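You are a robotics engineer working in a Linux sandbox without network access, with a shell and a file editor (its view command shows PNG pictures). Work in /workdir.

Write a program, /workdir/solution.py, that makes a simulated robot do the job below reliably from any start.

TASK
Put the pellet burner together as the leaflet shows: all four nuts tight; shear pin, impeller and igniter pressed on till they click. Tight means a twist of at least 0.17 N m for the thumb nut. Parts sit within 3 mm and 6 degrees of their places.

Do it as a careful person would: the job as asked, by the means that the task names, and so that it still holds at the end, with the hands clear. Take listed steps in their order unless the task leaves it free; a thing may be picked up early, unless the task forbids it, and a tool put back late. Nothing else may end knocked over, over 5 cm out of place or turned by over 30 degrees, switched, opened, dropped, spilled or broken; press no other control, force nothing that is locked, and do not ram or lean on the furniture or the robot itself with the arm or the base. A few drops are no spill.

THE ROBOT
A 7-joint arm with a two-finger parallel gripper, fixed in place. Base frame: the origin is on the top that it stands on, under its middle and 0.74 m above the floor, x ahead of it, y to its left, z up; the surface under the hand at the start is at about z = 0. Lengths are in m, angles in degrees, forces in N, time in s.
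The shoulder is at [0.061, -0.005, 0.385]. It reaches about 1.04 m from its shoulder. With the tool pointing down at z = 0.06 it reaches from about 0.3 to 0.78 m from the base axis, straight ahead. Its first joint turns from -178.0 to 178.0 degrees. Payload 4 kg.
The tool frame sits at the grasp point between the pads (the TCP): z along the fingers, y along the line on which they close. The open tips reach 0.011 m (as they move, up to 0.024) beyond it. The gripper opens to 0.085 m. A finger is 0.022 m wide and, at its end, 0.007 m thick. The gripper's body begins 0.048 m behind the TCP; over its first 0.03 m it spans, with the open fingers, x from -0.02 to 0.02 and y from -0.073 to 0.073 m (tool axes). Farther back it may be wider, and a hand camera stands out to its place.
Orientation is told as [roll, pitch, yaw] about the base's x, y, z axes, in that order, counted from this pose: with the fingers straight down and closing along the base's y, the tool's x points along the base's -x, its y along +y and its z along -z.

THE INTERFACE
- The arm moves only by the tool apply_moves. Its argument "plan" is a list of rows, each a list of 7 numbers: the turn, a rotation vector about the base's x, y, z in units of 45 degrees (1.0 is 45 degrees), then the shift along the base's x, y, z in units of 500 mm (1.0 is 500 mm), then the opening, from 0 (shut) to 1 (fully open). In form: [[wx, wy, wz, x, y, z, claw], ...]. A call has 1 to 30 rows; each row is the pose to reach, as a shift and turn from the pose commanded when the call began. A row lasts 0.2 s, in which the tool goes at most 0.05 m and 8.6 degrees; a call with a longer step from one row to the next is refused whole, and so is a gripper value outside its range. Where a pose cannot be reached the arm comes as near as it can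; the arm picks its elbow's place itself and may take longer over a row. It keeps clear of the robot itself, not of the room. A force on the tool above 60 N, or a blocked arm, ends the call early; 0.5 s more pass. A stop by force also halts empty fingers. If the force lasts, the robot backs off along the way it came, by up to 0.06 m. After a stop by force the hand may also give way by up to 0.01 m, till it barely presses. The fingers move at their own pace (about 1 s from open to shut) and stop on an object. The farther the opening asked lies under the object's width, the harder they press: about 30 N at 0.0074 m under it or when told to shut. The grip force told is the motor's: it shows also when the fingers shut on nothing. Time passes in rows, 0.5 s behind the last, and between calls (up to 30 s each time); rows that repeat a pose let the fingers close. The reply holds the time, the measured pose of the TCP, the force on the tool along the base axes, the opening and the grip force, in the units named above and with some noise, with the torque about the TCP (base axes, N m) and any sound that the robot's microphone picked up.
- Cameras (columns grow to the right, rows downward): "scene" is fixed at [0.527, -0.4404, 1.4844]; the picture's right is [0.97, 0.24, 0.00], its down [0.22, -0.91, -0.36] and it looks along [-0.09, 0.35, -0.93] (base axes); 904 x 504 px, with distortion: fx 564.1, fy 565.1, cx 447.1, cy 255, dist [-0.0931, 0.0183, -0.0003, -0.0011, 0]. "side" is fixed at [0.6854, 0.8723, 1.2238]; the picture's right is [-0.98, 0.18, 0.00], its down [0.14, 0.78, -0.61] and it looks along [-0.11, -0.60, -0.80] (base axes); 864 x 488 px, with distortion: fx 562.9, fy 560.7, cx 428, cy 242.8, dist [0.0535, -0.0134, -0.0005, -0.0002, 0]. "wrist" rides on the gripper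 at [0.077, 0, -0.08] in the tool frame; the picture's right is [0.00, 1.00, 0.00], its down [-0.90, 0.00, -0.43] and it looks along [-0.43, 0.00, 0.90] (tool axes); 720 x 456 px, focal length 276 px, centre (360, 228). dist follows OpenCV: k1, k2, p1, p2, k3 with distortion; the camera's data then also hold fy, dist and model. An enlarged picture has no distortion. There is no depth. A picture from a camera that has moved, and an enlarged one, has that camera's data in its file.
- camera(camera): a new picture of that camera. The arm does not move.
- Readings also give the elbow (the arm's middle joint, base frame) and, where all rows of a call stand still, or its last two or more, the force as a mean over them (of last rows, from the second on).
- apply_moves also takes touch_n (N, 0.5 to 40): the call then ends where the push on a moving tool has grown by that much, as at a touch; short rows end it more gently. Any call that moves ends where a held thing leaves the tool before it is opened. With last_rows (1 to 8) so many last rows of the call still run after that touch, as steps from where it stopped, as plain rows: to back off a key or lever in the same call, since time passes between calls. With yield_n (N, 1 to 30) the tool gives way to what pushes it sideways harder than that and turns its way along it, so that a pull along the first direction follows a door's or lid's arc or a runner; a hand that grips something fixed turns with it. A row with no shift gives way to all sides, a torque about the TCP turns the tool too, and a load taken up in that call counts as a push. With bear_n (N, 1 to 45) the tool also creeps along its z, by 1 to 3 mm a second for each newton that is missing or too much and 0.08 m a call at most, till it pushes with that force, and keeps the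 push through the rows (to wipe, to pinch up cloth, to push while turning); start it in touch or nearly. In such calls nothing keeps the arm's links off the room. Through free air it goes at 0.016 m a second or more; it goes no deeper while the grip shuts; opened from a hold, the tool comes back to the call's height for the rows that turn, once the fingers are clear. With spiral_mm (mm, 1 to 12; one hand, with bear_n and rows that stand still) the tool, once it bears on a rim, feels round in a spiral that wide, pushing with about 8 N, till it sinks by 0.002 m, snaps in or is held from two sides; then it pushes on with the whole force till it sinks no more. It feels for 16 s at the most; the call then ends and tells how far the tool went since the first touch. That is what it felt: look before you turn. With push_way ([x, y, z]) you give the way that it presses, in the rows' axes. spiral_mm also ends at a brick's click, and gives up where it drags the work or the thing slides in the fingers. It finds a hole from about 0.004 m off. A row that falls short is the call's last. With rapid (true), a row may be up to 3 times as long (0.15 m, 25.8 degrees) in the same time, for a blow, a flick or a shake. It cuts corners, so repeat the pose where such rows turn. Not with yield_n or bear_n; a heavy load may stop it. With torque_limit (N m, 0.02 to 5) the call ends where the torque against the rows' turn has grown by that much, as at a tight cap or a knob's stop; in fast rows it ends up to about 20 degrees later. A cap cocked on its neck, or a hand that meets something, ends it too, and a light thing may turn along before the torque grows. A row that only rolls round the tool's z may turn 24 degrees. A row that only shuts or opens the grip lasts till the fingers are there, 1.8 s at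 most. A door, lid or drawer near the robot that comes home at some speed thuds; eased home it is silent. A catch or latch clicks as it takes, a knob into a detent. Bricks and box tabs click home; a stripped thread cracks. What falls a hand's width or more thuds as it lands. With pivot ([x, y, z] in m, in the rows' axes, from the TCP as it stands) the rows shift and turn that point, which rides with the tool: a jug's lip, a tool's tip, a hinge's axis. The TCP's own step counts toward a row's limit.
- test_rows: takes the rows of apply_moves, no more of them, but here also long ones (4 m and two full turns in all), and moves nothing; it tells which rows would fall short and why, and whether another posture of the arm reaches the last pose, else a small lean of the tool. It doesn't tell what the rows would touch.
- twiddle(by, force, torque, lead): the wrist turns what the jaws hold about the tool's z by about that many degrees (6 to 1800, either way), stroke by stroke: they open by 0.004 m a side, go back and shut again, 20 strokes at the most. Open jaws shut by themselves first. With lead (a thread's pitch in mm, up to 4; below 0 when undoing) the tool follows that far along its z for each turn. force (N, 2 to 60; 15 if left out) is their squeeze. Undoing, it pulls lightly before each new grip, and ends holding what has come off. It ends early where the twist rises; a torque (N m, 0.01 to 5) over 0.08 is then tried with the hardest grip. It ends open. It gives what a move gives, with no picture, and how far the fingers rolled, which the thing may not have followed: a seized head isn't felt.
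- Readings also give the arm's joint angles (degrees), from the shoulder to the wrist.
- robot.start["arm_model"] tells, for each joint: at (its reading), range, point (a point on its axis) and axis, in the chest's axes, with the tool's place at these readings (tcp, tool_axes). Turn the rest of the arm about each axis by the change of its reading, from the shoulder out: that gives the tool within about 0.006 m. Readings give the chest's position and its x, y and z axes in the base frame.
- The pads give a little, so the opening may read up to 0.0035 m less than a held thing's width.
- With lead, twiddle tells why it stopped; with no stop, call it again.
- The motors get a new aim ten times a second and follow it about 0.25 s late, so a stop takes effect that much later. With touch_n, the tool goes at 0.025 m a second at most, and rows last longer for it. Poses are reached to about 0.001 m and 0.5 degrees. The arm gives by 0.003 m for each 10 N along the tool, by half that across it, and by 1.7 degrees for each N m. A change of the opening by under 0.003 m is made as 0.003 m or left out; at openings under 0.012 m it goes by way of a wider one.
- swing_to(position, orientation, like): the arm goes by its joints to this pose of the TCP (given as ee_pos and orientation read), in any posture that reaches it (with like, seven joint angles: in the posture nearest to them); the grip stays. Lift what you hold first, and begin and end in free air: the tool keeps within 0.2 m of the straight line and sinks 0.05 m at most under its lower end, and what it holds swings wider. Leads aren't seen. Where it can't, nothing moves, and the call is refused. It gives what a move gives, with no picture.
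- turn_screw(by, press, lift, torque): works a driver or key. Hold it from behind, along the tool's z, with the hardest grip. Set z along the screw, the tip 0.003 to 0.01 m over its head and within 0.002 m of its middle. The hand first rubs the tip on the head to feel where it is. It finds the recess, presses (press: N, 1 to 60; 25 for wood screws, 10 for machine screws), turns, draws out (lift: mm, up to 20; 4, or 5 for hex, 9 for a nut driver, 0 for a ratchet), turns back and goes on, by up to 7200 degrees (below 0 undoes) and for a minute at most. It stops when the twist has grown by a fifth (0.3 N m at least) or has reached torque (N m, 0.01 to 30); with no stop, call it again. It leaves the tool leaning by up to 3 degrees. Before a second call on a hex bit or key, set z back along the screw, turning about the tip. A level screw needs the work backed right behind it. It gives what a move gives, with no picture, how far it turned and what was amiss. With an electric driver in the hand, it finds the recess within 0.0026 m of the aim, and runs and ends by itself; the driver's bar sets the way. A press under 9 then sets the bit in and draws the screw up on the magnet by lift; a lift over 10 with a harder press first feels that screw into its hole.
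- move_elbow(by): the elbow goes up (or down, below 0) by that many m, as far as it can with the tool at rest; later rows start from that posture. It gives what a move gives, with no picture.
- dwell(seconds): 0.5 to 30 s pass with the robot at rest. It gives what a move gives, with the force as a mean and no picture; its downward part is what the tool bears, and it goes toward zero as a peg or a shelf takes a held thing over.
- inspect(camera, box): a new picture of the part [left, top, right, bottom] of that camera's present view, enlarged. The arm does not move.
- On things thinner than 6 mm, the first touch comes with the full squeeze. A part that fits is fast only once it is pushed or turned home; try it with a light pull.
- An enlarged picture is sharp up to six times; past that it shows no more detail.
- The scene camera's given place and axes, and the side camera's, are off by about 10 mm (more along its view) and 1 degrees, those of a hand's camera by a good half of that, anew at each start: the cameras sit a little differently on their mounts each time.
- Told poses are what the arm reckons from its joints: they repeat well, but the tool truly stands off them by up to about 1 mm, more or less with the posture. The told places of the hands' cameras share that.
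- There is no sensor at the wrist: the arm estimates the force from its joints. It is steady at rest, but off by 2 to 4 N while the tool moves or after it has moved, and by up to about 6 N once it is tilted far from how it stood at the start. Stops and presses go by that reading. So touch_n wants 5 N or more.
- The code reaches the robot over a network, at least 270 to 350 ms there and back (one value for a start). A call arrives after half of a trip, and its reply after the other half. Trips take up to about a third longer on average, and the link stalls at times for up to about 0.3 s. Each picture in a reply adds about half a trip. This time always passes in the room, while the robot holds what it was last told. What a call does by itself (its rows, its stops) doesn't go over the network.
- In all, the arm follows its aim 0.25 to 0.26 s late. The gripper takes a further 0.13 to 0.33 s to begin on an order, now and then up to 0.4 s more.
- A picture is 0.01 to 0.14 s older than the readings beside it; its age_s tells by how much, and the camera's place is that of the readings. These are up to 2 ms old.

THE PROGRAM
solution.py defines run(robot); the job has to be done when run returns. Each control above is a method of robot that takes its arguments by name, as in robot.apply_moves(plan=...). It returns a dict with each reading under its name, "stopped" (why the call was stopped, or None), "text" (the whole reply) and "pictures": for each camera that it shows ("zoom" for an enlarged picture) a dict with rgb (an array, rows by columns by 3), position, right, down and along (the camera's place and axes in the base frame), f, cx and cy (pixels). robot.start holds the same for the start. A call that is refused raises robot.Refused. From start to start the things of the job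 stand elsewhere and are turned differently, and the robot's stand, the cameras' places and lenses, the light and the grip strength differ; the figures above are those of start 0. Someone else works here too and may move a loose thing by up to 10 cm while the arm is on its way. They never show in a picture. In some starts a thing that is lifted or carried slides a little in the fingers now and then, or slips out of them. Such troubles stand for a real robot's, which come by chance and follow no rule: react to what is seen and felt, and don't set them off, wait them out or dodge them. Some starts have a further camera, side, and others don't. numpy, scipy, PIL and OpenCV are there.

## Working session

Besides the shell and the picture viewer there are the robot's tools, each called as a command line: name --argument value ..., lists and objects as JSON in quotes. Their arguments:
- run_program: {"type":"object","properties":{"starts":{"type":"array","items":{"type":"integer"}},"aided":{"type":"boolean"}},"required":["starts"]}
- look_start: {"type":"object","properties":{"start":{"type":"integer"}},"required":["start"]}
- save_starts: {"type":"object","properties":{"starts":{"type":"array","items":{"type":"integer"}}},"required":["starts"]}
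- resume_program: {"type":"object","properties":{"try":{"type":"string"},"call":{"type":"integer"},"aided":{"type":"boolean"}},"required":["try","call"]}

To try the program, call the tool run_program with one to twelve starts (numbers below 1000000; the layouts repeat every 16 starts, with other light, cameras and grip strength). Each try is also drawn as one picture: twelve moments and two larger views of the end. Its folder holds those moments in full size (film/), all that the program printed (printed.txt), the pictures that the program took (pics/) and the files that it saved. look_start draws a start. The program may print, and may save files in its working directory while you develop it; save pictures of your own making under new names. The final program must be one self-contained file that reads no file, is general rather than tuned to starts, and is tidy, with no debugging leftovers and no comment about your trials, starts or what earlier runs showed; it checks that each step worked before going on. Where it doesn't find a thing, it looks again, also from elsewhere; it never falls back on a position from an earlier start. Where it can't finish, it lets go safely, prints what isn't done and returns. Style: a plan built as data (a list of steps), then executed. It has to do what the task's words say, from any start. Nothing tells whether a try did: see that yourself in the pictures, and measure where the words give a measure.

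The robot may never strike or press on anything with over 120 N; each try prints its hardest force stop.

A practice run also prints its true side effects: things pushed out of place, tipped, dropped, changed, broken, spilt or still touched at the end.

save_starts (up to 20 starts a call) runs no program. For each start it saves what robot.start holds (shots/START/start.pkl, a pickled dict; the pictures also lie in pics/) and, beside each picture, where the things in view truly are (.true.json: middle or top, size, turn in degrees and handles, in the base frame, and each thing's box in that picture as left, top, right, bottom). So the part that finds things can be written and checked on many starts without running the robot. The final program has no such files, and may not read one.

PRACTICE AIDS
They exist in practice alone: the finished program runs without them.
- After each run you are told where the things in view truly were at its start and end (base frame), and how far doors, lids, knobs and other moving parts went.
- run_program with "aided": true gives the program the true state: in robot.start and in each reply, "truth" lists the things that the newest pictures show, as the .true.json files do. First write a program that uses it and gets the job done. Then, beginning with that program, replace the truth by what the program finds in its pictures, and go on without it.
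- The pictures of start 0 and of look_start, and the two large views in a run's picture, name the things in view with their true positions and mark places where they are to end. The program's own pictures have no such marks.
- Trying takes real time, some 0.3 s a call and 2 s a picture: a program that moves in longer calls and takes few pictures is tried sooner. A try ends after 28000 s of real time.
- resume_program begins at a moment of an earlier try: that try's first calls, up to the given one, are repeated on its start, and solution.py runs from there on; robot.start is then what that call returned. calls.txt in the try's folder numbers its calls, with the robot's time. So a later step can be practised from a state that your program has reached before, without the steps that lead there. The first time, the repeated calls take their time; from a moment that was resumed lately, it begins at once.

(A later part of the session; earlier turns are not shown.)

```bash
cd /workdir && cat src/h_scout.py
```

```text
# ---------------------------------------------------------------- looking

SURE, LIKELY, POSSIBLE = 0.8, 0.62, 0.3      # scores of a match
SCENERY = ('rest', 'mug')                    # things that only have to be kept clear of


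def overlap(one, other):
    """Whether two things would take up the same room."""
    if np.linalg.norm(one.middle - other.middle) > one.kind.model.radius + other.kind.model.radius:
        return False
    if {one.kind.name, other.kind.name} in ({'auger', 'rest'}, {'stand', 'pin'}, {'stand', 'igniter'}):
        return False
    if other.seated is not None or other.corners[:, 2].min() > 0.01:
        return (clearance(0.4 * one.middle + 0.6 * one.corners, [other.body]) < 0).mean() > 0.25
    outlines = [cv2.convexHull(np.float32(thing.corners[:, :2] / MM)) for thing in (one, other)]
    return cv2.intersectConvexConvex(*outlines)[0] > 0.3 * min(map(cv2.contourArea, outlines))


def ways_to_lie(kind):
    """The poses in which a thing is looked for, the usual one first."""
    if not kind.rolls:
        return kind.rests
    slopes = [pose(rotation=turn([0, pitch, 0])) for pitch in (0, 14, -14, 28, -28, 42, -42)]
    return [shifted(T, (3 * MM - apply(T, kind.model.wire)[:, 2].min()) * UP) for T in slopes]


def variants(kind, T):
    """The turns that a thing may have which was found at pose T: one on its side is easily mistaken end for end."""
    centre = apply(T, np.array(kind.balance or (0, 0, 0)) * MM)
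    if kind.rolls:
        return [turned(T @ pose(rotation=turn([roll, 0, 0])), yaw * UP, centre)
                for roll in range(0, 360, 45) for yaw in range(-9, 10, 3)]
    yaws = range(0, 360, 6) if 20 < tilt_of(T) < 160 else (0, -4, 4, -8, 8) if kind.period else (0,)
    return [turned(T, yaw * UP, centre) for yaw in yaws]


def screwed(kind, T):
    """All poses of the auger on the line of pose T, either way round, but for a shift along it."""
    centre = pose(np.array(kind.balance) * MM)
    return [T @ centre @ pose(rotation=turn([roll, 0, 0])) @ pose(yaw=flip) @ inverse(centre)
            for flip in (0, 180) for roll in range(0, 360, 10)]


def fit_in_both(kind, T, view, other, others):
    """The (score, pose) in two views of a thing that fits the first at pose T, but may be nearer or farther."""
    model = kind.model
    shifts = np.arange(-25, 26)[:, None] * MM * unit(apply(T, model.middle) - view.eye)
    T = shifted(T, shifts[scan(model, T, shifts, other, 1.5 * MM, model.radius / 20, others).argmax()])
    T = refine(model, T, [view, other], spread(4, 4, 4, 8, 8, 8), (3, 2, 1.5, 1, 1), others)
    return min(match(model, T, [one], others)[0] for one in (view, other)) / kind.usual, T


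def by_label(fan, T, view, others):
    """The fan's faces differ only by the blue label on the upper one.  Of the poses that look like T, this is the one
    nearest to its present pose that has the label on the side where the view shows it."""
    def facing(T):
        return unit(view.eye - apply(T, fan.kind.model.middle)) @ T[:3, 2]

    def blueness(points):
        uv = view.project(points)
        return np.median(sample(view.log, uv[:, :1], uv[:, 1:])[:, 0] @ [-1, 0, 1])

    poses = [T @ flip @ alike for flip in (np.eye(4), pose(25 * MM * UP, turn([180, 0, 0]))) for alike in fan.kind.alike]
    front = max(poses, key=facing)
    hub, frame = (apply(front, np.c_[circle(r), np.full(24, 25)] * MM) for r in (5, 28.5))
    if facing(front) > 0.25 and view.sees(hub, others).all():
        poses = [T for T in poses if (facing(T) > 0) == (blueness(hub) > blueness(frame) + 0.25)]
    return min(poses, key=lambda T: angle_between(T, fan.pose))


class Scout:
    """Finds the chassis and the things round it, and keeps their poses true."""

    def __init__(self, hand):
        self.hand, self.kinematics = hand, hand.kinematics
        self.bench, self.last_view, self.leads, self.stations = None, None, [], []
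        self.in_stand, self.handled = set(IN_STAND), set()

    def station(self, bearing, radius, lean, height=0.48):
        return hand_pose(self.kinematics.shoulder * [1, 1, 0] + radius * heading(bearing) + height * UP, bearing, lean)

    def set_up(self):
        """Finds the chassis, and from several pictures of it how the camera sits on its mount."""
        hand, first = self.hand, self.kinematics.bearing(self.hand.tool[:3, 3])
        inward = -35 if first > 0 else 35
        for T in [self.station(first + k * inward, *spot) for spot in ((0.36, 16), (0.46, 25.5)) for k in (0, 1, 2)]:
            hand.swing(T)
            hand.go([T])
            view = hand.look()
            chassis, score = find_chassis(view)
            if score > 0.48:
                self.bench = hand.bench = Bench(self.kinematics, pose([*chassis[:2, 3], DECK * MM], yaw=yaw_of(chassis)))
                if self.calibrate([view]):
                    return
        raise Trouble('the chassis was not found')

    def calibrate(self, views):
        hand, guess = self.hand, self.bench.chassis
        bearing = self.kinematics.bearing(guess[:3, 3])
        fits = [fit_chassis(views[0], guess, 0.028)]
        for side, height in ((-100, 0.27), (0, 0.2), (100, 0.22), (50, 0.3), (-50, 0.22), (0, 0.32)):
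            hand.travel(self.kinematics.within_reach(hand_pose([*guess[:2, 3], height], bearing + side)))
            view = hand.look()
            T = fit_chassis(view, guess, 0.028)
            hit, seen = match(CHASSIS, T, [view])
            if hit > 0.5 and seen > 0.55:
                views, fits = views + [view], fits + [T]
            if len(views) == 4:
                chassis, hand.mount = calibrate(views, fits)
                self.bench = hand.bench = Bench(self.kinematics, chassis)
                return True
        return False

    def missing(self):
        counts = {kind: kind.count - sum(thing.kind is kind for thing in self.bench.things) for kind in KINDS.values()}
        return [kind for kind, count in counts.items() if count > 0 and kind.name not in self.in_stand]

    def model_of(self, kind):
        return filled_stand(self.in_stand) if kind.name == 'stand' else kind.model

    def shown_from(self, T, spots):
        camera = Camera(T @ WRIST_CAMERA, self.hand.mount, FULL_OPENING)
        near = np.linalg.norm((spots - camera.eye)[:, :2], axis=1) < 0.42
        return near & camera.inside(camera.project(spots), 25) & camera.sees(spots, self.bench.furniture())

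    def next_stations(self):
        """Places to look from, not used lately, that together show the whole table and above all what was seen least."""
        spots, options = self.bench.open_spots(0.04), []
        slants = [(25.5, 0.48), (10, 0.48)] + [(10, 0.34), (-10, 0.34), (-25, 0.25)] * bool(self.stations)
        for bearing, radius, slant in itertools.product(range(-120, 121, 10), (0.3, 0.42, 0.55), slants):
            T = self.station(bearing, radius, *slant)
            fresh = all(apart(T, used) > 0.1 for used in self.stations[-10:])
            at_ease = np.isfinite(self.kinematics.strain(T)) and self.kinematics.posture(T)[1] > -12
            if fresh and at_ease and self.hand.room(T) >= TRAVEL_ROOM:
                options.append((T, self.shown_from(T, spots)))
        chosen, worth = [], 0.4 ** sum((self.shown_from(T, spots) for T in self.stations[-10:]), np.zeros(len(spots)))
        least = worth.sum() / 60
        while options and len(chosen) < 5:
            T, shown = max(options, key=lambda option: worth[option[1]].sum())
            if worth[shown].sum() < least:
                break
            chosen.append(T)
            worth[shown] = 0
        self.stations += chosen
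        return sorted(chosen, key=lambda T: self.kinematics.bearing(T[:3, 3]))

    def note_leads(self, view, centre, reach, anyhow=False):
        """Notes where in the view, within reach of centre, each missing thing may lie.  One that has been handled may
        have fallen, and is also looked for on its side and on the chassis; with anyhow, all are."""
        bench, others = self.bench, self.bench.bodies()
        table = bench.spots(0.004)
        table = table[view.inside(view.project(table), 5)]
        table = table[~mask_at(view.covered(others + [view.fingers]), view.project(table + 0.015 * UP))]
        if len(table) < 100:
            return
        view, masks = view.without(bench.burner()), colour_masks(view, table[::len(table) // 500 + 1])
        for kind in self.missing():
            spots, fallen = [table], anyhow or kind.name in self.handled
            for perches in map(bench.perches, (0, 0.012, 0.025, 0.04, 0.055) if fallen and kind.grips else ()):
                spots.append(perches[view.sees(perches + 0.008 * UP, others)])
            spots = np.vstack(spots)
            spots = spots[np.linalg.norm((spots - centre)[:, :2], axis=1) < reach]
            for rest in ways_to_lie(kind) if fallen else ways_to_lie(kind)[:1]:
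                propped = kind.rolls and tilt_of(rest) > 1
                places = spots[bench.over_chassis(spots, 0.07)] if propped else spots
                found = search(kind, self.model_of(kind), rest, view, masks, places, others)
                self.leads += [Thing(kind, T, score - tilt_of(rest) / 2000) for score, T in found if score > POSSIBLE]

    def follow_leads(self):
        """Takes the best leads for true; a doubtful one only after a closer look, an unusual one after two."""
        leads, self.leads, refuted = sorted(self.leads, key=lambda lead: -lead.score), [], []
        for lead in leads:
            doubts = [other for other in refuted if other.kind is lead.kind]
            if lead.kind not in self.missing() or any(overlap(lead, other) for other in self.bench.things + doubts):
                continue
            if lead.stands and lead.score >= (LIKELY if lead.kind.name in SCENERY else SURE):
                self.admit(lead)
            elif len(doubts) < 4 and lead.kind.name not in SCENERY:
                rivals = [other for other in leads if other.kind is lead.kind and overlap(lead, other)]
                rivals = {(round(tilt_of(other.pose) / 20), round(other.middle[2] / 0.02)): other for other in rivals[::-1]}
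                thing = self.visit([lead, *(other for other in rivals.values() if other is not lead)])
                if thing and (thing.stands or self.borne_out(thing)):
                    self.admit(thing)
                else:
                    refuted.append(lead)

    def admit(self, thing):
        self.bench.things.append(thing)
        if thing.kind.name == 'stand':
            self.bench.things += [Thing(KINDS[name], thing.pose @ IN_STAND[name]) for name in sorted(self.in_stand)]

    def visit(self, guesses, attempt=0):
        """Has a close look at a place; gives the one of these things that is there, if any is."""
        self.hand.go_to_look(self.hand.viewpoint(guesses[0].middle, 0.26, guesses[0].corners, attempt))
        view = self.hand.look(guesses[0].corners, 0.02)
        best = max(guesses, key=lambda thing: self.refit(thing, view, 8 * MM))
        return best if best.score > LIKELY else None

    def borne_out(self, thing):
        """Looks at an oddly lying thing from elsewhere; True if one pose fits this view and the one it was found in."""
        first = thing.pose, self.last_view
        self.visit([thing], 1)
        second, others = (thing.pose, self.last_view), self.bench.bodies([thing])
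        fits = [fit_in_both(thing.kind, T, view, other, others) for (T, view), (_, other) in ((first, second), (second, first))]
        thing.score, thing.pose = max(fits, key=lambda fit: fit[0])
        return thing.score > LIKELY

    def resting_poses(self, thing, eye):
        """The poses, near its present one and on the same line of sight, in which a thing can lie at rest."""
        if thing.kind.name in self.in_stand:
            yield thing.pose
        elif not thing.kind.rolls:
            ground = self.bench.over_chassis(thing.middle[None])[0] * DECK * MM
            for rest in thing.kind.rests:
                up = max((thing.pose[:3, :3] @ (rest @ alike)[2, :3] for alike in thing.kind.alike), key=lambda up: up[2])
                angle, sight = np.degrees(np.arccos(min(up[2], 1))), thing.middle - eye
                if angle < 30:
                    T = turned(thing.pose, angle * unit(np.cross(up, UP)), thing.middle)
                    yield shifted(T, sight * (ground - apply(T, thing.kind.model.wire)[:, 2].min()) / sight[2])

    def best_fit(self, kind, guesses, shifts, stray, view, others):
        """The best (score, pose) that comes of the guesses, each moved by one of the shifts."""
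        model, trials, fits = self.model_of(kind), [], []
        for T in guesses:
            scores = scan(model, T, shifts, view, 1.2 * MM, model.radius / 20, others)
            trials.append((scores.max(), shifted(T, shifts[scores.argmax()])))
        for _, T in sorted(trials, key=lambda trial: -trial[0])[:len(trials) // 8 + 1][:8]:
            T = refine(model, T, [view], stray, (3, 2, 1.5, 1, 1), others, turn(yaw_of(T) * UP))
            hit, seen = match(model, T, [view], others)
            sunk = max(0.0, -2 - apply(T, model.wire)[:, 2].min() / MM)
            fits.append((hit / kind.usual * min(1, seen / 0.5) - sunk / 12, T))
        return max(fits, key=lambda fit: fit[0])

    def fit_near(self, thing, view, reach):
        """The best (score, pose) of a lying thing within reach of its present pose."""
        kind, shifts = thing.kind, grid(reach, reach, 0, step=1.5 * MM)
        others = self.bench.furniture() if kind.name == 'stand' else self.bench.bodies([thing])
        resting, free = spread(3, 3, 0.4, 0.4, 0.4, 4), spread(3, 3, 2, 4 + 8 * kind.rolls, 4, 4)
        fits = [self.best_fit(kind, variants(kind, T), shifts, resting, view, others)
                for T in self.resting_poses(thing, view.eye)]
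        score, T = max(fits, key=lambda fit: fit[0], default=(-np.inf, None))
        if score < SURE and kind.grips:
            fit = self.best_fit(kind, variants(kind, thing.pose), shifts, free, view, others)
            score, T = fit if fit[0] > score + 0.1 else (score, T)
        if kind.rolls:
            along = grid(0.075, 0, 0, step=0.5 * MM) @ T[:3, :3].T
            score, T = max((score, T), self.best_fit(kind, screwed(kind, T), along, free, view, others), key=lambda fit: fit[0])
        elif POSSIBLE < score < 0.95 and kind.period:
            spun = [T @ pose(yaw=yaw) for yaw in range(-kind.period // 2, kind.period // 2, 6)]
            fit = self.best_fit(kind, spun, grid(3 * MM, 3 * MM, 0, step=1.5 * MM), resting, view, others)
            score, T = fit if fit[0] > score + 0.1 else (score, T)
        return score, T

    def refit(self, thing, view, reach):
        """Fits a lying thing anew within about reach of its pose, and tells how well it matches."""
        view = view.without(self.bench.burner([thing]))
        score, T = self.fit_near(thing, view, reach)
        if score < SURE:
            score, T = max((score, T), self.fit_near(thing, view, 2 * reach), key=lambda fit: fit[0])
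        if not thing.kind.period:
            T = T @ pose(yaw=turn_of(inverse(T) @ thing.pose)[2])
        if score > LIKELY:
            thing.pose = by_label(thing, T, view, self.bench.bodies([thing])) if thing.kind.name == 'fan' else T
        thing.score, self.last_view = score, view
        return score

    def needed(self):
        return [kind for kind in self.missing() if kind.name not in SCENERY]

    def survey(self):
        """Looks over the whole table, from new places each time, until all parts are found or it has done so thrice."""
        for attempt in range(3):
            views = []
            for T in self.next_stations():
                with contextlib.suppress(Trouble):
                    self.hand.go_to_look(T)
                    views.append(self.hand.panorama())
            if self.bench.leaflet is None and views:
                self.bench.leaflet = find_leaflet(self.bench.chassis, views)
            while views:
                self.note_leads(views[-1], views.pop().eye, 0.55, anyhow=attempt == 2)
            self.follow_leads()
            if not self.needed():
                return

    def forget(self, thing):
        """Gives a thing up for lost, with the stand and all in it if it is one of these."""
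        names = self.in_stand | {'stand'}
        lost = [other for other in self.bench.things if other.kind.name in names] if thing.kind.name in names else [thing]
        self.bench.things = [other for other in self.bench.things if other not in lost]

    def look_round(self, place):
        """Finds anew what is missing or has been moved: round this place first, then everywhere."""
        place, spots = place * [1, 1, 0], self.bench.open_spots(0.02)
        spots = unseen = np.vstack([place, spots[np.linalg.norm(spots - place, axis=1) < 0.15]])
        for attempt in range(3):
            self.hand.go_to_look(self.hand.viewpoint(place, 0.36, unseen if len(unseen) > 3 else spots, attempt))
            view = self.hand.panorama()
            unseen = unseen[~view.sees(unseen, self.bench.furniture())]
            for thing in self.bench.loose():
                near = np.linalg.norm((thing.middle - place)[:2]) < 0.22 and thing.kind.name not in self.in_stand
                shown = view.sees(thing.corners, self.bench.bodies([thing])).mean() > 0.8
                if near and shown and self.refit(thing, view, 4 * MM) < LIKELY:
                    self.forget(thing)
            self.note_leads(view, place, 0.3)
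            self.leads += [Thing(KINDS[name], stand.pose @ T, POSSIBLE)
                           for stand in self.bench.named('stand') for name, T in IN_STAND.items()]
            self.follow_leads()
            if not self.needed():
                return
        self.survey()

    def find_again(self, thing):
        name = thing.kind.name
        if name in self.in_stand:
            self.in_stand.remove(name)
            if not self.visit(self.bench.named('stand')):
                self.in_stand.add(name)
        self.forget(thing)
        self.look_round(thing.middle)

    def follow_up(self, thing):
        """Finds out from here how a thing lies that has just been let go or pushed, and looks for it if it is gone."""
        if self.refit(thing, self.hand.look(thing.corners, 0.02), 12 * MM) < LIKELY:
            self.find_again(thing)
```

```bash
cd /workdir && cat src/i_fitter.py
```

```text
# ---------------------------------------------------------------- taking and fitting parts

TOUCH = 6.0                # N
PRESSES = (22, 31, 40)     # N, tried in turn on a part that has to click
CLICKS = ('click', 'snap')
HOVER = 8.0                # mm between a carried part and its seat's entry while it is lined up
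PITCH = 0.85               # mm by which a nut sinks in a turn of the hand
CORNER_RISE = 1.2 * MM     # by which the corners of a tight nut push the pads apart
CORNER_LEVER = 0.0096      # N m of twist that this takes, for each N of squeeze
NUT_SQUEEZE = 30.0         # N
TIGHT = 0.17               # N m
NUDGES = (0, 0.8, 0.8, 0.8, 0, 1.2, 1.2, 1.7)      # mm aside, each time another way, for tries at a seat


@dataclass
class Release:
    """How a part is let go: its turn in the seat, how many mm above it, and the opening."""
    turn: np.ndarray
    drop: float
    opening: float


class Fitter:
    """Carries out one step of the plan.  After a Trouble, fit goes on from wherever the part then is."""

    def __init__(self, scout, step):
        self.scout, self.hand, self.step, self.fitted = scout, scout.hand, step, None
        self.parkings = self.entries = self.fastenings = self.troubles = 0
        self.nudges = (by * MM * heading(137.5 * k) for k, by in enumerate(itertools.cycle(NUDGES)))

    @property
    def bench(self):
        return self.hand.bench

    def fit(self):
        step = self.step
        waiting = [thing for thing in self.bench.named(step.part) if self.in_place(thing, step.tight)]
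        if waiting and not self.hand.load and self.fastenings < 2:
            thing = waiting[0]
        else:
            self.take()
            thing, self.fastenings = self.put_in(), 0
        if not self.clicked():
            self.check(thing, step.tight)
            if step.fasten:
                self.fastenings += 1
                getattr(self, step.fasten)(thing)
        thing.pose = shifted(self.seated_like(thing), (thing.pose - self.seat())[:3, 3] * [1, 1, 0])
        self.fitted, thing.seated = thing, inverse(self.bench.chassis) @ thing.pose

    def reopen(self):
        """Has the step gone through again: its part is looked at, and fitted anew if it has left its place."""
        self.fitted.seated, self.fitted = None, None

    # ---- the seat

    def seat(self):
        hosts = self.bench.named(self.step.host, fitted=True) or self.bench.named(self.step.host)
        host = hosts[0].pose if hosts else self.bench.chassis
        return pose(host[:3, 3], yaw=yaw_of(host)) @ self.step.seat

    def mouth(self):
        """The seat, moved sideways under the hole of the step's guide."""
        guides, seat = self.bench.named(self.step.guide, fitted=True), self.seat()
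        return shifted(seat, (guides[0].pose - seat)[:3, 3] * [1, 1, 0]) if guides else seat

    def seated_like(self, thing):
        """The pose in the seat that is headed as the thing is now."""
        seat = min((self.seat() @ alike for alike in thing.kind.alike), key=lambda T: angle_between(T, thing.pose))
        return turned(seat, turn_of(thing.pose @ inverse(seat)) * UP, seat[:3, 3])

    def height_of(self, thing):
        """How many mm the thing stands over its seat."""
        return (thing.pose - self.seat())[2, 3] / MM

    def in_place(self, thing, too_high):
        miss = (thing.pose - self.seat())[:3, 3] / MM
        miss[2] -= np.clip(miss[2], 0, too_high)
        seats = [self.seated_like(thing)] if thing.kind.period <= 60 else [self.seat() @ alike for alike in thing.kind.alike]
        return np.linalg.norm(miss) < 2.6 and min(angle_between(T, thing.pose) for T in seats) < (8 if too_high else 5)

    def sight_seat(self, views):
        """Measures the chassis and the parts that the seat is on from here."""
        bench = self.bench
        others = [thing.body for thing in bench.things]
        stray = spread(2, 2, 1, 0.02, 0.02, 0.3)
        bench.place_chassis(refine(CHASSIS, bench.chassis, views, stray, (3, 2, 1.2, 0.8, 0.8), others))
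        for host in bench.named(self.step.host, fitted=True) + bench.named(self.step.guide, fitted=True):
            host.pose = refine(*host.body, views, spread(0.7, 0.7, 0.2, 0.1, 0.1, 1), (2, 1.2, 0.8, 0.6), bench.bodies([host]))

    def check(self, thing, too_high):
        """Makes sure, by looking from here and if need be from elsewhere, that a part which has been let go is in place."""
        hand, model, guess = self.hand, thing.kind.model, self.seated_like(thing)
        lifts, others = np.arange(-2, 12, 0.7)[:, None] * MM * UP, self.bench.bodies([thing])
        for attempt in range(3):
            thing.pose = guess
            if attempt:
                hand.go_to_look(hand.viewpoint(thing.middle, 0.22, thing.corners, attempt))
            view = hand.look(thing.corners, 0.012)
            scores = scan(model, guess, lifts, view, MM, model.radius / 25, others) - 8 * abs(lifts[:, 2] - 0.6 * too_high * MM)
            thing.pose = refine(model, shifted(guess, lifts[scores.argmax()]), [view], spread(0.7, 0.7, 1.5, 1, 1, 2),
                                (2.5, 1.8, 1.2, 0.8, 0.8), others)
            thing.score = match(model, thing.pose, [view], others)[0] / thing.kind.usual
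            if thing.score > LIKELY and self.in_place(thing, too_high):
                return
        self.scout.follow_up(thing)
        raise Trouble(f'the {thing.kind.name} does not sit in its place')

    # ---- choosing a hold

    def hidden(self, thing, tool):
        """Whether other parts would stand between the camera and the way into the seat."""
        entry = self.step.entry * MM * UP
        eye = apply(shifted(tool, entry + HOVER * MM * UP), WRIST_CAMERA[:3, 3])
        mouth = self.seat()[None, :3, 3] + entry + 3 * MM * UP
        return any(model.hides(apply(inverse(T), eye), apply(inverse(T), mouth))[0] for model, T in self.bench.bodies([thing]))

    def release_for(self, thing, hold, known):
        """The cost of fitting a thing that is held so, and how to let go of it; known keeps what was worked out."""
        seat, drops, best = self.seat(), self.step.drops, (np.inf, None)
        for drop, alike in itertools.product(drops, thing.kind.alike):
            tool, fall = shifted(seat, drop * MM * UP) @ alike @ hold.tool, 2 * drop / max(4, *drops)
            if fall < best[0] and -tool[2, 2] > STEEPEST:
                key = (tuple(np.round(tool[:3] * [300, 300, 300, 3000]).ravel()), hold.width)
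                if key not in known:
                    cost, opening = set_cost(self.bench, thing, tool, hold.width)
                    known[key] = cost + 1.5 * (np.isfinite(cost) and self.hidden(thing, tool)), opening
                cost, opening = known[key]
                if cost + fall < best[0]:
                    best = (cost + fall, Release(alike, drop, opening))
        return best

    def release(self):
        """How to let go of the load in its seat; None if it cannot be fitted as it is held."""
        return self.release_for(self.hand.load, self.hand.hold(), {})[1]

    def choose(self, things):
        """One of these things, a hold on it and the opening to come with.  If no hold lets it be fitted well,
        the hold is one with which it can be laid down better.  None if there is no hold at all."""
        known = {}

        def to_seat(option):
            later = self.release_for(*option, known)[0]
            cost, opening = pick_cost(self.bench, *option) if np.isfinite(later) else (np.inf, None)
            return cost + later, opening

        def to_table(option):
            later = best_rest(option[0].kind, option[1])[0]
            cost, opening = pick_cost(self.bench, *option) if np.isfinite(later) else (np.inf, None)
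            return cost + later, opening

        best = None
        for rolled in (False, True):
            if best is None or best[0] > 6:
                options = [(hold.cost, (thing, hold)) for thing in things for hold in possible_holds(thing, rolled)]
                best = cheapest(options, to_seat, best)
                best = cheapest([(cost + 7 + 5 * self.parkings, option) for cost, option in options], to_table, best)
        return best and (*best[1], best[2])

    def next_holds(self, thing):
        """Some of the best holds with which the thing, lying as it does, could be fitted, or else laid down better."""
        known, holds = {}, sorted(possible_holds(thing, False), key=lambda hold: hold.cost)
        holds = [hold for hold in holds if pads_only(thing, hold)]
        fitting = (hold for hold in holds if self.release_for(thing, hold, known)[0] < 7)
        righting = (hold for hold in holds if best_rest(thing.kind, hold)[0] < tilt_of(thing.pose) / 5 - 2)
        spacing = 6 if thing.kind.period <= 60 and thing.stands else 1
        return list(itertools.islice(fitting, 0, 12 * spacing, spacing)) or list(itertools.islice(righting, 12))

    # ---- taking

    def take(self):
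        """Ends with the part in the hand, held so that it can be fitted."""
        hand, name = self.hand, self.step.part
        held = hand.load and hand.load.kind.name == name and hand.holds()
        if held and self.entries < 2 and self.release() and hand.lift_off():
            return
        for _ in range(5):
            self.free_hand()
            if not self.bench.named(name):
                self.scout.survey()
            if not self.bench.named(name):
                raise Trouble(f'the {name} is not found')
            self.pick(self.bench.named(name))
            if hand.load and self.release():
                return
        raise Trouble(f'the {name} cannot be held so that it fits')

    def pick(self, things):
        """Takes one of these things; if none can be held, looks at one anew and pushes it to a freer place."""
        choice = self.choose(things)
        if choice:
            self.fetch(*choice)
        elif not self.scout.visit(things[:1], self.troubles):
            self.scout.find_again(things[0])
        elif self.choose(things) is None:
            self.push_clear(things[0])

    def put_by(self, thing):
        """Takes a part that has fallen on the chassis off it."""
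        if not self.hand.load:
            self.pick([thing])
        if not self.hand.load:
            raise Trouble(f'the {thing.kind.name} lies in the way')
        self.free_hand()

    def reach_in(self, hover, tool):
        hand = self.hand
        self.scout.handled.add(self.step.part)
        hand.go([hover, between(hover, tool, 0.25)])
        if not hand.follow([tool], step=0.005, touch_n=TOUCH):
            hand.go([hover])
            self.scout.look_round(tool[:3, 3])
            raise Trouble('the fingers met something on their way')

    def fetch(self, thing, hold, opening):
        hand, name, before = self.hand, thing.kind.name, thing.pose
        hand.travel(hover_over(thing, thing.pose @ hold.coming))
        hand.grip(opening)
        if self.scout.refit(thing, hand.look(thing.corners, 0.03), 12 * MM) < LIKELY:
            self.scout.find_again(thing)
            raise Trouble(f'the {name} was not where it had been')
        cost, opening = pick_cost(self.bench, thing, hold, 0.2 * MM)
        if np.isinf(cost) or angle_between(before, thing.pose) > 20:
            raise Trouble(f'the {name} needs another hold')
        if abs(opening - hand.opening) > MM:
            hand.grip(opening)
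        tool = thing.pose @ hold.coming
        hover = hover_over(thing, tool)
        self.reach_in(hover, tool)
        miss = (inverse(hand.tool) @ tool)[:3, 3] * [1, 0, 1]
        hand.load_width, hand.told, self.entries = hold.width, '', 0
        hand.grip(0.0)
        if not hand.holds():
            hand.grip(opening)
            hand.go([hover])
            raise Trouble(f'the fingers did not close on the {name}')
        hand.load, hand.in_hand = thing, pose(miss) @ inverse(hold.tool)
        self.scout.in_stand.discard(name)
        if not hand.lift_off():
            raise Trouble(f'the {name} did not come up')
        self.gauge(hand.look(thing.corners, 0.015))

    def push_clear(self, thing):
        """Pushes a thing that cannot be held where it lies to a freer place."""
        hand = self.hand
        tool, shift = best_push(self.bench, thing, self.next_holds(thing))
        hand.travel(backed(tool, 0.08))
        hand.grip(0.0)
        self.reach_in(backed(tool, 0.08), tool)
        hand.follow([shifted(tool, shift)], step=0.005, touch_n=SNAG)
        thing.pose = shifted(thing.pose, (hand.tool - tool)[:3, 3] * [1, 1, 0] - 0.006 * unit(shift))
        back = shifted(hand.aim, -0.006 * unit(shift))
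        hand.go([back, backed(back, 0.08)])
        hand.grip(0.06)
        self.scout.follow_up(thing)

    def gauge(self, view):
        """Measures how the load lies in the fingers, where it may have slid."""
        hand, load = self.hand, self.hand.load
        model, axes, guess = load.kind.model, view.tool[:3, :3], view.tool @ hand.in_hand
        pads = apply(inverse(guess), view.tool[:3, 3] + 0.015 * axes[:, 2])
        shifts, slid = grid(0.012, 0, 0.012, step=MM) @ axes.T, guess
        for axis, angles in ((1, (5, 10, 16)), (0, (3, 6, 12, 18)), (2, (3, 6))):
            trials = []
            for angle in (0, *angles, *np.negative(angles)):
                T = turned(slid, angle * axes[:, axis], apply(slid, pads))
                scores = scan(model, T, shifts, view, MM, model.radius / 25, ()) - 4 * np.linalg.norm(shifts, axis=1)
                trials.append((scores.max() - abs(angle) / 400, shifted(T, shifts[scores.argmax()])))
            slid = max(trials, key=lambda trial: trial[0])[1]
        others = self.bench.bodies([load])
        fits = [refine(model, T, [view], stray, (2.5, 1.8, 1.2, 0.8, 0.6, 0.6), others, axes, pivot=pads)
                for T, stray in ((guess, spread(1, 0.5, 0.4, 0.7, 1.2, 1)), (slid, spread(4, 1, 4, 2, 6, 2)))]
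        scores = [match(model, T, [view], others)[0] / load.kind.usual for T in fits]
        best = int(scores[1] > scores[0] + 0.08)
        if scores[best] < 0.4:
            raise Trouble(f'the {load.kind.name} is not seen in the fingers')
        hand.in_hand, load.pose = inverse(view.tool) @ fits[best], fits[best]

    # ---- letting go

    def sink(self, by, force=TOUCH):
        """Lowers the load by that many mm, or until it bears."""
        hand = self.hand
        hand.follow([shifted(hand.aim, -by * MM * UP)], step=0.003, touch_n=force)
        if not hand.holds():
            raise Trouble(f'the {hand.load.kind.name} has left the fingers')

    def let_go(self, opening, back=0.02):
        hand, thing = self.hand, self.hand.load
        hand.load = None
        hand.grip(opening)
        hand.go([backed(hand.aim, back)], step=0.015)
        return thing

    def lay_aside(self):
        """Lays the load on a free place of the table, as nearly upright as its hold allows."""
        hand, load, hold = self.hand, self.hand.load, self.hand.hold()
        _, rest, lying = best_rest(load.kind, hold)
        if rest is None:
            rest = lying = shifted(load.pose, -load.middle * [1, 1, 0] - load.corners[:, 2].min() * UP)
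        load.pose = pose(load.middle * [1, 1, 0]) @ lying
        place, opening = parking_place(self.bench, load, hold, rest, lying, self.next_holds(load))
        hand.travel(shifted(place, 0.025 * UP) @ hold.tool)
        self.sink(28)
        self.parkings += 1
        self.bench.failures.append(hand.aim)
        self.let_go(opening, 0.05).pose = place @ inverse(rest) @ lying
        self.scout.follow_up(load)

    def free_hand(self):
        """Gets rid of what the hand still holds, or finds what it has lost."""
        hand = self.hand
        if hand.load and hand.holds() and hand.lift_off():
            self.lay_aside()
        elif hand.load:
            thing = self.let_go(min(hand.load_width + 0.01, FULL_OPENING), 0.04)
            if np.linalg.norm((thing.pose - self.seat())[:2, 3]) < 0.02:
                self.scout.leads.append(Thing(thing.kind, self.seated_like(thing), POSSIBLE))
            self.scout.follow_up(thing)

    # ---- putting in

    def line_up(self):
        """Brings the load over the mouth of its seat, and tells how to let go of it."""
        hand, load = self.hand, self.hand.load
        for _ in range(4):
            release = self.release()
            if release is None:
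                raise Trouble(f'the {load.kind.name} cannot be fitted as it is held')
            above = at_mm(0, 0, self.step.entry + HOVER) @ release.turn
            hand.travel(self.mouth() @ above @ inverse(hand.in_hand), touch_n=TOUCH + 3)
            close = hand.look(np.vstack([load.corners, load.corners - HOVER * MM * UP]), 0.008)
            self.gauge(close)
            self.sight_seat([close, hand.look()])
            wanted = self.mouth() @ above
            if apart(wanted, load.pose) < 2.5 * MM and angle_between(wanted, load.pose) < 2.5:
                return release
        raise Trouble(f'the {load.kind.name} does not come into line')

    def enter(self, release):
        """Lowers the load through the mouth into its seat; False if it is held up on the way."""
        hand, step, load = self.hand, self.step, self.hand.load
        above = at_mm(0, 0, max(step.entry, release.drop) + 2.5) @ release.turn
        tool = shifted(self.mouth() @ above, next(self.nudges)) @ inverse(hand.in_hand)
        hand.go([tool])
        hand.settle(tool)
        if step.guide:
            self.sink(self.height_of(load) - step.entry + 7, step.push)
            if self.height_of(load) > step.entry - 2.5:
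                return False
            hand.go([shifted(hand.aim, 0.7 * (self.seat() - self.mouth())[:3, 3])])
        self.sink(self.height_of(load) - (release.drop or -2.5), step.push)
        return self.height_of(load) <= release.drop + step.tight + 2

    def put_in(self):
        """Lowers the load into its seat, pushes it home if it is one that clicks, and lets go of it."""
        hand, step = self.hand, self.step
        self.entries += 1
        for _ in range(4):
            release = self.line_up()
            if self.enter(release):
                if step.fasten == 'press_home' and not release.drop:
                    self.push_down(shifted(hand.aim, -self.height_of(hand.load) * MM * UP))
                return self.let_go(release.opening)
            hand.go([shifted(hand.aim, (step.entry + HOVER - self.height_of(hand.load)) * MM * UP)], step=0.01)
        raise Trouble(f'the {step.part} does not go in')

    # ---- making fast

    def clicked(self):
        return self.step.fasten == 'press_home' and self.hand.was_told(*CLICKS)

    def push_down(self, home):
        """Pushes, harder each time, until there is a click; with the part home, the tool is at that pose."""
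        hand = self.hand
        for force in PRESSES:
            if not self.clicked():
                if hand.follow([shifted(home, -(3 + 0.55 * force) * MM * UP)], step=0.0015, touch_n=force):
                    hand.follow([hand.tool])

    def press_home(self, thing):
        """Presses on the part's top with the shut fingers until it clicks."""
        hand, bench, down = self.hand, self.bench, -self.height_of(thing) * MM * UP
        poses = fingertip_poses(bench, apply(thing.pose, thing.kind.model.high * UP))
        best = cheapest([(cost + angle_between(T, hand.aim) / 200, T) for cost, T in poses],
                        lambda T: (0 if bench.hand_gap(shifted(T, down), 0, [thing]) > 3 * MM else np.inf, None))
        if best is None:
            raise Trouble(f'there is no room to press the {thing.kind.name}')
        tool = best[1]
        hand.go([backed(hand.aim, 0.015)])
        hand.travel(shifted(tool, 0.008 * UP))
        hand.grip(0.0)
        self.push_down(shifted(tool, down))
        hand.go([shifted(tool, 0.015 * UP)])
        hand.grip(0.035)
        if not self.clicked():
            raise Trouble(f'the {thing.kind.name} does not click')

    def rides_over(self, path):
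        """Twists along the path, row by row, until the pads ride over the nut's corners; False if the nut goes along."""
        hand, narrowest = self.hand, self.hand.width
        for T in strides([hand.aim, *path], 0.045, 7.6):
            hand.go([T])
            if hand.width > narrowest + CORNER_RISE:
                return True
            narrowest = min(narrowest, hand.width)
        return False

    def screw_down(self, nut):
        """Turns the nut down its stud, stroke by stroke, until it has withstood the pads twice."""
        hand, stroke, width = self.hand, best_stroke(self.bench, nut), nut.kind.grips[0].width * MM
        height, sunk, stops, squeeze = self.height_of(nut), 0.0, 0, width - 7.4 * MM
        hand.travel(backed(stroke[0], 0.03))
        hand.grip(width + STROKE_PLAY)
        self.reach_in(backed(stroke[0], 0.03), stroke[0])
        hand.load_width = width
        while stops < 2 and sunk < height + 2.5:
            poses = [shifted(T, -min(sunk, height) * MM * UP) for T in stroke]
            hand.go(poses[round(angle_between(hand.aim, poses[0]) / STROKE_STEP)::-1])
            hand.grip(squeeze)
            if not hand.holds():
                break
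            squeeze = max(0.0, squeeze + (hand.reply['grip_force'] - NUT_SQUEEZE) * 0.12 * MM)
            path = [hand.aim @ inverse(poses[0]) @ T for T in poses[1:]]
            if sunk > height - 0.9:
                stops += self.rides_over(path) and hand.reply['grip_force'] * CORNER_LEVER > TIGHT
            else:
                hand.go(path)
            sunk += PITCH * angle_between(hand.tool, poses[0]) / 360
            hand.grip(width + STROKE_PLAY)
        hand.grip(width + STROKE_PLAY)
        hand.go([backed(hand.aim, 0.025)])
        self.check(nut, 0 if stops == 2 else self.step.tight)
        if stops < 2:
            raise Trouble('the nut does not come tight')
```

```bash
cd /workdir && cat src/j_plan.py; cat dev/fallen.py; cat dev/z_log.py; cat dev/z_zdrop.py
```

```text
# ---------------------------------------------------------------- the plan

@dataclass
class Step:
    part: str
    seat: np.ndarray        # on the host, or else on the chassis
    entry: float            # mm over the seat at which the part first meets something
    host: str = None
    guide: str = None       # a part whose hole it passes on its way to the seat
    covers: tuple = ()      # the parts that it keeps in their places
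    fasten: str = None      # the method of Fitter that makes it fast
    tight: float = 0.0      # mm over the seat at which it may stand until then
    drops: tuple = (0,)     # mm over the seat at which it may be let go
    push: float = TOUCH     # N with which it is lowered into the seat


PLAN = [
    Step('fan', at_mm(*FAN_AT, 0), 46),
    Step('pot', at_mm(*POT_AT, -45), 45),
    Step('guard', at_mm(*FAN_AT, 25), 21, covers=('fan',)),
    *(Step('nut', at_mm(*at, 33), 13, covers=('guard',), fasten='screw_down', tight=6.5) for at in FAN_STUDS),
    *(Step('nut', at_mm(*at, 3), 14.2, covers=('pot',), fasten='screw_down', tight=6.5) for at in POT_STUDS),
    Step('bearing', at_mm(-63.7, AXIS, 0), 7),
    Step('motor', at_mm(-145.6, AXIS, 0), 16.1),
    Step('auger', at_mm(43.1, 0, 18.4), 17, 'motor', covers=('bearing', 'motor'), drops=(0, 4, 6, 8, 10, 12, 14)),
    Step('pin', at_mm(43.1, 0, 6.5), 17.8, 'motor', 'auger', covers=('auger',), fasten='press_home', tight=6.5,
         drops=(0, 6, 10), push=9),
    Step('impeller', at_mm(0, 6, 62.5), 12.1, 'motor', fasten='press_home', tight=3),
    Step('cover', at_mm(12, AXIS, 0), 32),
    Step('igniter', at_mm(*IGNITER_AT, -48), 48, fasten='press_home', tight=8),
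    Step('spreader', at_mm(0, 0, 50.8), 8.5, 'pot'),
    Step('funnel', at_mm(-34.2, 0, 39), 8, 'cover', covers=('cover',)),
]
ATTEMPTS = 14


def left_to_do(fitters):
    return [fitter for fitter in fitters if not fitter.fitted]


def review(fitters):
    """Reopens the steps whose parts nothing keeps in place, as these may have been knocked since."""
    done = [fitter for fitter in fitters if fitter.fitted]
    covered = {part for fitter in done for part in fitter.step.covers}
    for fitter in done:
        if not fitter.step.fasten and fitter.step.part not in covered:
            fitter.reopen()


def strays(fitters):
    """The parts of later steps that lie on the chassis but not in their places, each with its fitter."""
    first, *later = left_to_do(fitters)
    for thing in first.bench.loose():
        own = [fitter for fitter in later if fitter.step.part == thing.kind.name != first.step.part]
        on_chassis = first.bench.over_chassis(thing.middle[None])[0]
        if own and on_chassis and not any(fitter.in_place(thing, fitter.step.tight) for fitter in own):
            yield own[0], thing


def carry_out(hand, fitters):
    while left_to_do(fitters):
        fitter, stray = next(strays(fitters), (left_to_do(fitters)[0], None))
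        try:
            if hand.load and not hand.holds():
                fitter.free_hand()
                review(fitters)
            elif stray:
                fitter.put_by(stray)
            else:
                fitter.fit()
                hand.bench.failures.clear()
        except Trouble as trouble:
            print(f'{fitter.step.part}: {trouble}')
            hand.bench.failures.append(hand.goal)
            fitter.troubles += 1
            if fitter.troubles >= ATTEMPTS:
                raise Trouble(f'the {fitter.step.part} could not be fitted')


def withdraw(hand, fitter):
    """Lays down what is held and takes the hand up and clear."""
    with contextlib.suppress(Trouble):
        if hand.load and hand.holds():
            fitter.free_hand()
    with contextlib.suppress(Trouble):
        if hand.load and hand.holds():
            fitter.sink(hand.load.corners[:, 2].min() / MM + 3)
    with contextlib.suppress(Trouble):
        if hand.load:
            fitter.let_go(min(hand.load_width + 0.01, FULL_OPENING))
        hand.go([raised(hand.aim, hand.aim[2, 3] + 0.06), hand.kinematics.within_reach(raised(hand.aim, 0.3))])


def run(robot):
    hand = Hand(robot)
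    scout = Scout(hand)
    fitters = [Fitter(scout, step) for step in PLAN]
    try:
        scout.set_up()
        scout.survey()
        carry_out(hand, fitters)
        review(fitters)
        carry_out(hand, fitters)
        print('The burner is put together.')
    except Trouble as trouble:
        print(f'Stopped, as {trouble}. Not fitted: {", ".join(fitter.step.part for fitter in left_to_do(fitters))}.')
    withdraw(hand, (left_to_do(fitters) or fitters)[0])
from plan import *
def case(a):
    name,ri,k,seed=a; rng=np.random.default_rng(seed); b,h=world(k); t0=time.time()
    for step in PLAN:
        f=Fitter(h,step)
        if not b.named(step.part): return f'{name} {k} missing'
        th=b.named(step.part)[0]
        if step.part==name: break
        th.pose=f.seat(); th.seated=inverse(b.chassis)@th.pose
    if name=='nut': b.things=[t for t in b.things if t.kind.name!='nut' or t is th]
    rest=th.kind.rests[ri]; at=th.middle*[1,1,0]
    for _ in range(300):
        T=pose(at+np.r_[rng.normal(0,.03,2),0],yaw=rng.uniform(0,360))@shifted(rest,-apply(rest,th.kind.model.middle)*[1,1,0])
        if free_round(b,th,T)>0.001: break
    th.pose=T; fr=free_round(b,th,T)
    try: s=do(b,f)[0]
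    except Trouble as e: s='TROUBLE '+str(e)
    return f'{name:9s} rest {ri} {tilt_of(rest):3.0f} k {k:2d} seed {seed} free {fr*1e3:2.0f} {time.time()-t0:3.0f}s {s}'
if __name__=='__main__':
    names=sys.argv[3:] or ['nut','pin','igniter','funnel','bearing','impeller','spreader','cover','motor','pot','fan']
    n,procs=int(sys.argv[1]),int(sys.argv[2]); rng=np.random.default_rng(1)
    jobs=[(name,ri,int(rng.integers(16)),int(rng.integers(1000))) for name in names for ri,r in enumerate(KINDS[name].rests) if tilt_of(r)>5 for _ in range(n)]
    from multiprocessing import Pool
    for r in Pool(procs).imap(case,jobs): print(r,flush=True)
import resource, time, traceback, pickle
np.set_printoptions(precision=2, suppress=True, linewidth=200)
_LOG = open('log.txt', 'w')
_NAMES = {'fire pot': 'pot', 'flame spreader': 'spreader', 'combustion fan': 'fan', 'fan guard': 'guard', 'auger motor': 'motor', 'nylon bearing': 'bearing', 'auger': 'auger', 'auger cover': 'cover', 'pellet funnel': 'funnel', 'thumb nut': 'nut', 'cooling impeller': 'impeller', 'igniter rod': 'igniter', 'shear pin': 'pin'}
_S = dict(n=0, pic=0, truth=[], t=0)
def log(*a):
    print(f"[{_S['n']} {_S['t']:.0f}s]", *a, file=_LOG, flush=True)
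def _show(T):
    r = turn_of(pose(yaw=-yaw_of(T)) @ T)
    return f"({T[0,3]*1e3:.1f} {T[1,3]*1e3:.1f} {T[2,3]*1e3:.1f} | {np.round(r[:2] if abs(r[2]) < 0.1 else r, 1)} {yaw_of(T):.1f})"
def _diff(A, B): return f"d{(A[:3,3]-B[:3,3])*1e3} r{turn_of(A@inverse(B))}"
def _vs(thing):
    c = [t for t in _S['truth'] if _NAMES.get(t['name']) == thing.kind.name]
    if not c: return ''
    t = min(c, key=lambda t: np.linalg.norm(thing.middle - t['centre']))
    return f"vs-truth {(thing.middle - t['centre'])*1e3} yaw {wrap(yaw_of(thing.pose)-t['yaw'], thing.kind.period or 1):.0f} tilt {t['tilt']}"
class _Robot:
    def __init__(s, r): s.r, s.start, s.Refused = r, r.start, r.Refused
    def __getattr__(s, name):
        def f(**kw):
            _S['n'] += 1
            try: rep = getattr(s.r, name)(**kw)
            except s.Refused as e:
                _S['n'] -= 1; log('REFUSED', name, str(e)[:300]); raise
            if rep.get('truth'): _S['truth'] = rep['truth']['things'] if isinstance(rep['truth'], dict) else rep['truth']
            if 't' in rep: _S['t'] = rep['t']
            if 'ee_pos' in rep:
                opts = {k: v for k, v in kw.items() if k not in ('plan', 'position', 'orientation', 'like')}
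                extra = [l for l in rep['text'].split('\n') if l.split(':')[0] not in ('t', 'ee_pos', 'orientation', 'force', 'moment', 'grip_width', 'grip_force', 'joint angles', 'elbow', 'chest position', 'chest axes', 'truth', "joints allow a turn about the tool's z of") and l.strip()]
                log('   .', name, len(kw.get('plan', [])) or '', opts or '', 'p', (np.array(rep['ee_pos']) * 1e3).round(1), 'F', np.round(rep['force'], 0), 'Mz %.2f' % rep['moment'][2], 'w %.1f' % (rep['grip_width'] * 1e3), 'g %.0f' % rep['grip_force'], 'q', np.round(rep['joint angles']).astype(int), 'STOP' if rep['stopped'] else '', ' | '.join(extra).replace('; the commanded pose now lies on the row\'s line, as far along as the tool got', '').replace('the force on the tool changed by as much as was asked', 'touch')[:600])
            return rep
        return f
def _wrap(cls, name, after=None, before=None):
    old = getattr(cls, name)
    def new(self, *a, **k):
        t0 = time.process_time()
        b = before(self, *a, **k) if before else None
        try: r = old(self, *a, **k)
        except Trouble as e:
            raise
        if after: log(name, after(self, r, b, *a, **k), '' if time.process_time() - t0 < 2 else 'cpu %.0f' % (time.process_time() - t0))
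        return r
    setattr(cls, name, new)
_wrap(Scout, 'set_up', lambda s, r, b: f"{_show(s.bench.chassis)} mount {s.hand.mount[:3,3]*1e3} {turn_of(s.hand.mount)}")
_wrap(Scout, 'survey', lambda s, r, b, *a: f"stations {len(s.stations)} " + ' '.join(f"{t.kind.name}:{t.score:.2f}" for t in s.bench.things))
_wrap(Scout, 'look_round', lambda s, r, b, t: str(t*1e3))
_wrap(Scout, 'refit', lambda s, r, b, t, *a: f"{t.kind.name} {r:.2f} {_show(t.pose)} {_diff(t.pose, b)} {_vs(t)}", lambda s, t, *a: t.pose)
_wrap(Fitter, 'choose', lambda s, r, b, *a: f"== {s.step.part} " + (f"hold {_show(r[1].coming @ inverse(pose(rotation=FINGERS_DOWN)))} w {r[1].width*1e3:.0f} cost {r[1].cost:.1f} open {r[2]*1e3:.0f}" if r else 'NONE'))
_wrap(Fitter, 'gauge', lambda s, r, b, v: f"{_diff(s.hand.in_hand, b)} m {np.round(match(*s.hand.load.body, [v], s.bench.bodies([s.hand.load])), 2)} {_vs(s.hand.load)}", lambda s, v: s.hand.in_hand)
_wrap(Fitter, 'sight_seat', lambda s, r, b, v: f"{_diff(s.seat(), b)} mouth {(s.mouth()-s.seat())[:2,3]*1e3} m {np.round(match(CHASSIS, s.bench.chassis, v, [t.body for t in s.bench.things]), 2)}", lambda s, v: s.seat())
_wrap(Fitter, 'sink', lambda s, r, b, by, *a: f"by {by:.1f} -> {s.height_of(s.hand.load):.1f} off {(s.hand.load.pose - s.seat())[:2,3]*1e3}")
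_wrap(Fitter, 'check', lambda s, r, b, t, th: f"sits {t.kind.name} {t.score:.2f} {_show(inverse(s.bench.chassis) @ t.pose)} {_diff(t.pose, s.seated_like(t))} {_vs(t)}")
_wrap(Fitter, 'push_clear', lambda s, r, b, t: '')
def _snap(s):
    h = s.hand
    if h.load: return
    d = dict(chassis=h.bench.chassis, leaflet=h.bench.leaflet, things=[(t.kind.name, t.pose, t.seated) for t in h.bench.things], mount=h.mount, offset=h.offset,
             in_stand=s.scout.in_stand, kin=dict(h.kinematics.__dict__), opening=h.opening)
    pickle.dump(d, open(f"snap_{_S['n']}.pkl", 'wb')); log('FIT', s.step.part, 'snap', _S['n'])
_wrap(Fitter, 'fit', None, _snap)
_wrap(Fitter, 'screw_down', lambda s, r, b, t: _vs(t))
_wrap(Fitter, 'press_home', lambda s, r, b, t: '')
_wrap(Fitter, 'lay_aside', lambda s, r, b: '')
print = lambda *a, _p=print, **k: _p(*a, **k) if k else (_p(*a), log('PRINT', *a))
_run = run
def run(robot):
    try: _run(_Robot(robot))
    except Exception:
        log(traceback.format_exc()); print(traceback.format_exc()[-600:])
    log('END rss', resource.getrusage(0).ru_maxrss // 1000, 'cpu', int(time.process_time()))
PLAN[4:7] = []
ATTEMPTS = 7
_D = dict(rng=None, due={}, lining=False)
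_lu = Fitter.line_up
def _line_up(self):
    if _D['rng'] is None:
        _D['rng'] = np.random.default_rng(int(abs(self.bench.chassis[0, 3]) * 1e7))
        _D['due'] = {s.part: _D['rng'].random() < 0.36 for s in PLAN}
    hand, rng, name = self.hand, _D['rng'], self.step.part
    if _D['due'].get(name):
        _D['due'][name] = False
        release = self.release()
        goal = self.mouth() @ at_mm(0, 0, self.step.entry + HOVER) @ release.turn @ inverse(hand.in_hand)
        rise, swings, top = hand.route(goal)
        hand.go([raised(hand.aim, min(rise[0][2, 3], hand.aim[2, 3] + 0.06)), *rise])
        for T in swings[:-1]: hand.swing(T)
        way = hand.kinematics.way(hand.aim, swings[-1]); how = rng.random()
        if how < 0.3:
            hand.swing(swings[-1]); hand.go([top, between(top, goal, rng.random())]); hand.grip(min(hand.load_width + 0.012, FULL_OPENING))
        else:
            back = rng.uniform(0.06, 0.2)
            k = min(range(len(way)), key=lambda k: abs(apart(way[k], way[-1]) - back))
            if k: hand.swing(way[k])
            hand.opening = min(hand.load_width + 0.012, FULL_OPENING)
            hand.follow(way[k:], step=0.03)
        log('DROP', name, 'how %.2f' % how, _show(hand.load.pose))
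        hand.opening = min(hand.load_width + 0.012, FULL_OPENING); hand.send([hand.aim] * 3); hand.grip(0.0)
        raise Trouble('test drop')
    return _lu(self)
Fitter.line_up = _line_up
_co = carry_out
def carry_out(hand, fitters):
    while left_to_do(fitters):
        try: _co(hand, fitters)
        except Trouble as e:
            bad = next(f for f in fitters if f.troubles >= ATTEMPTS)
            print('GIVEUP', bad.step.part, e)
            with contextlib.suppress(Trouble): bad.free_hand()
            fitters[:] = [f for f in fitters if f is not bad and f.step.host != bad.step.part and f.step.guide != bad.step.part]
            KINDS[bad.step.part].count = 0
```

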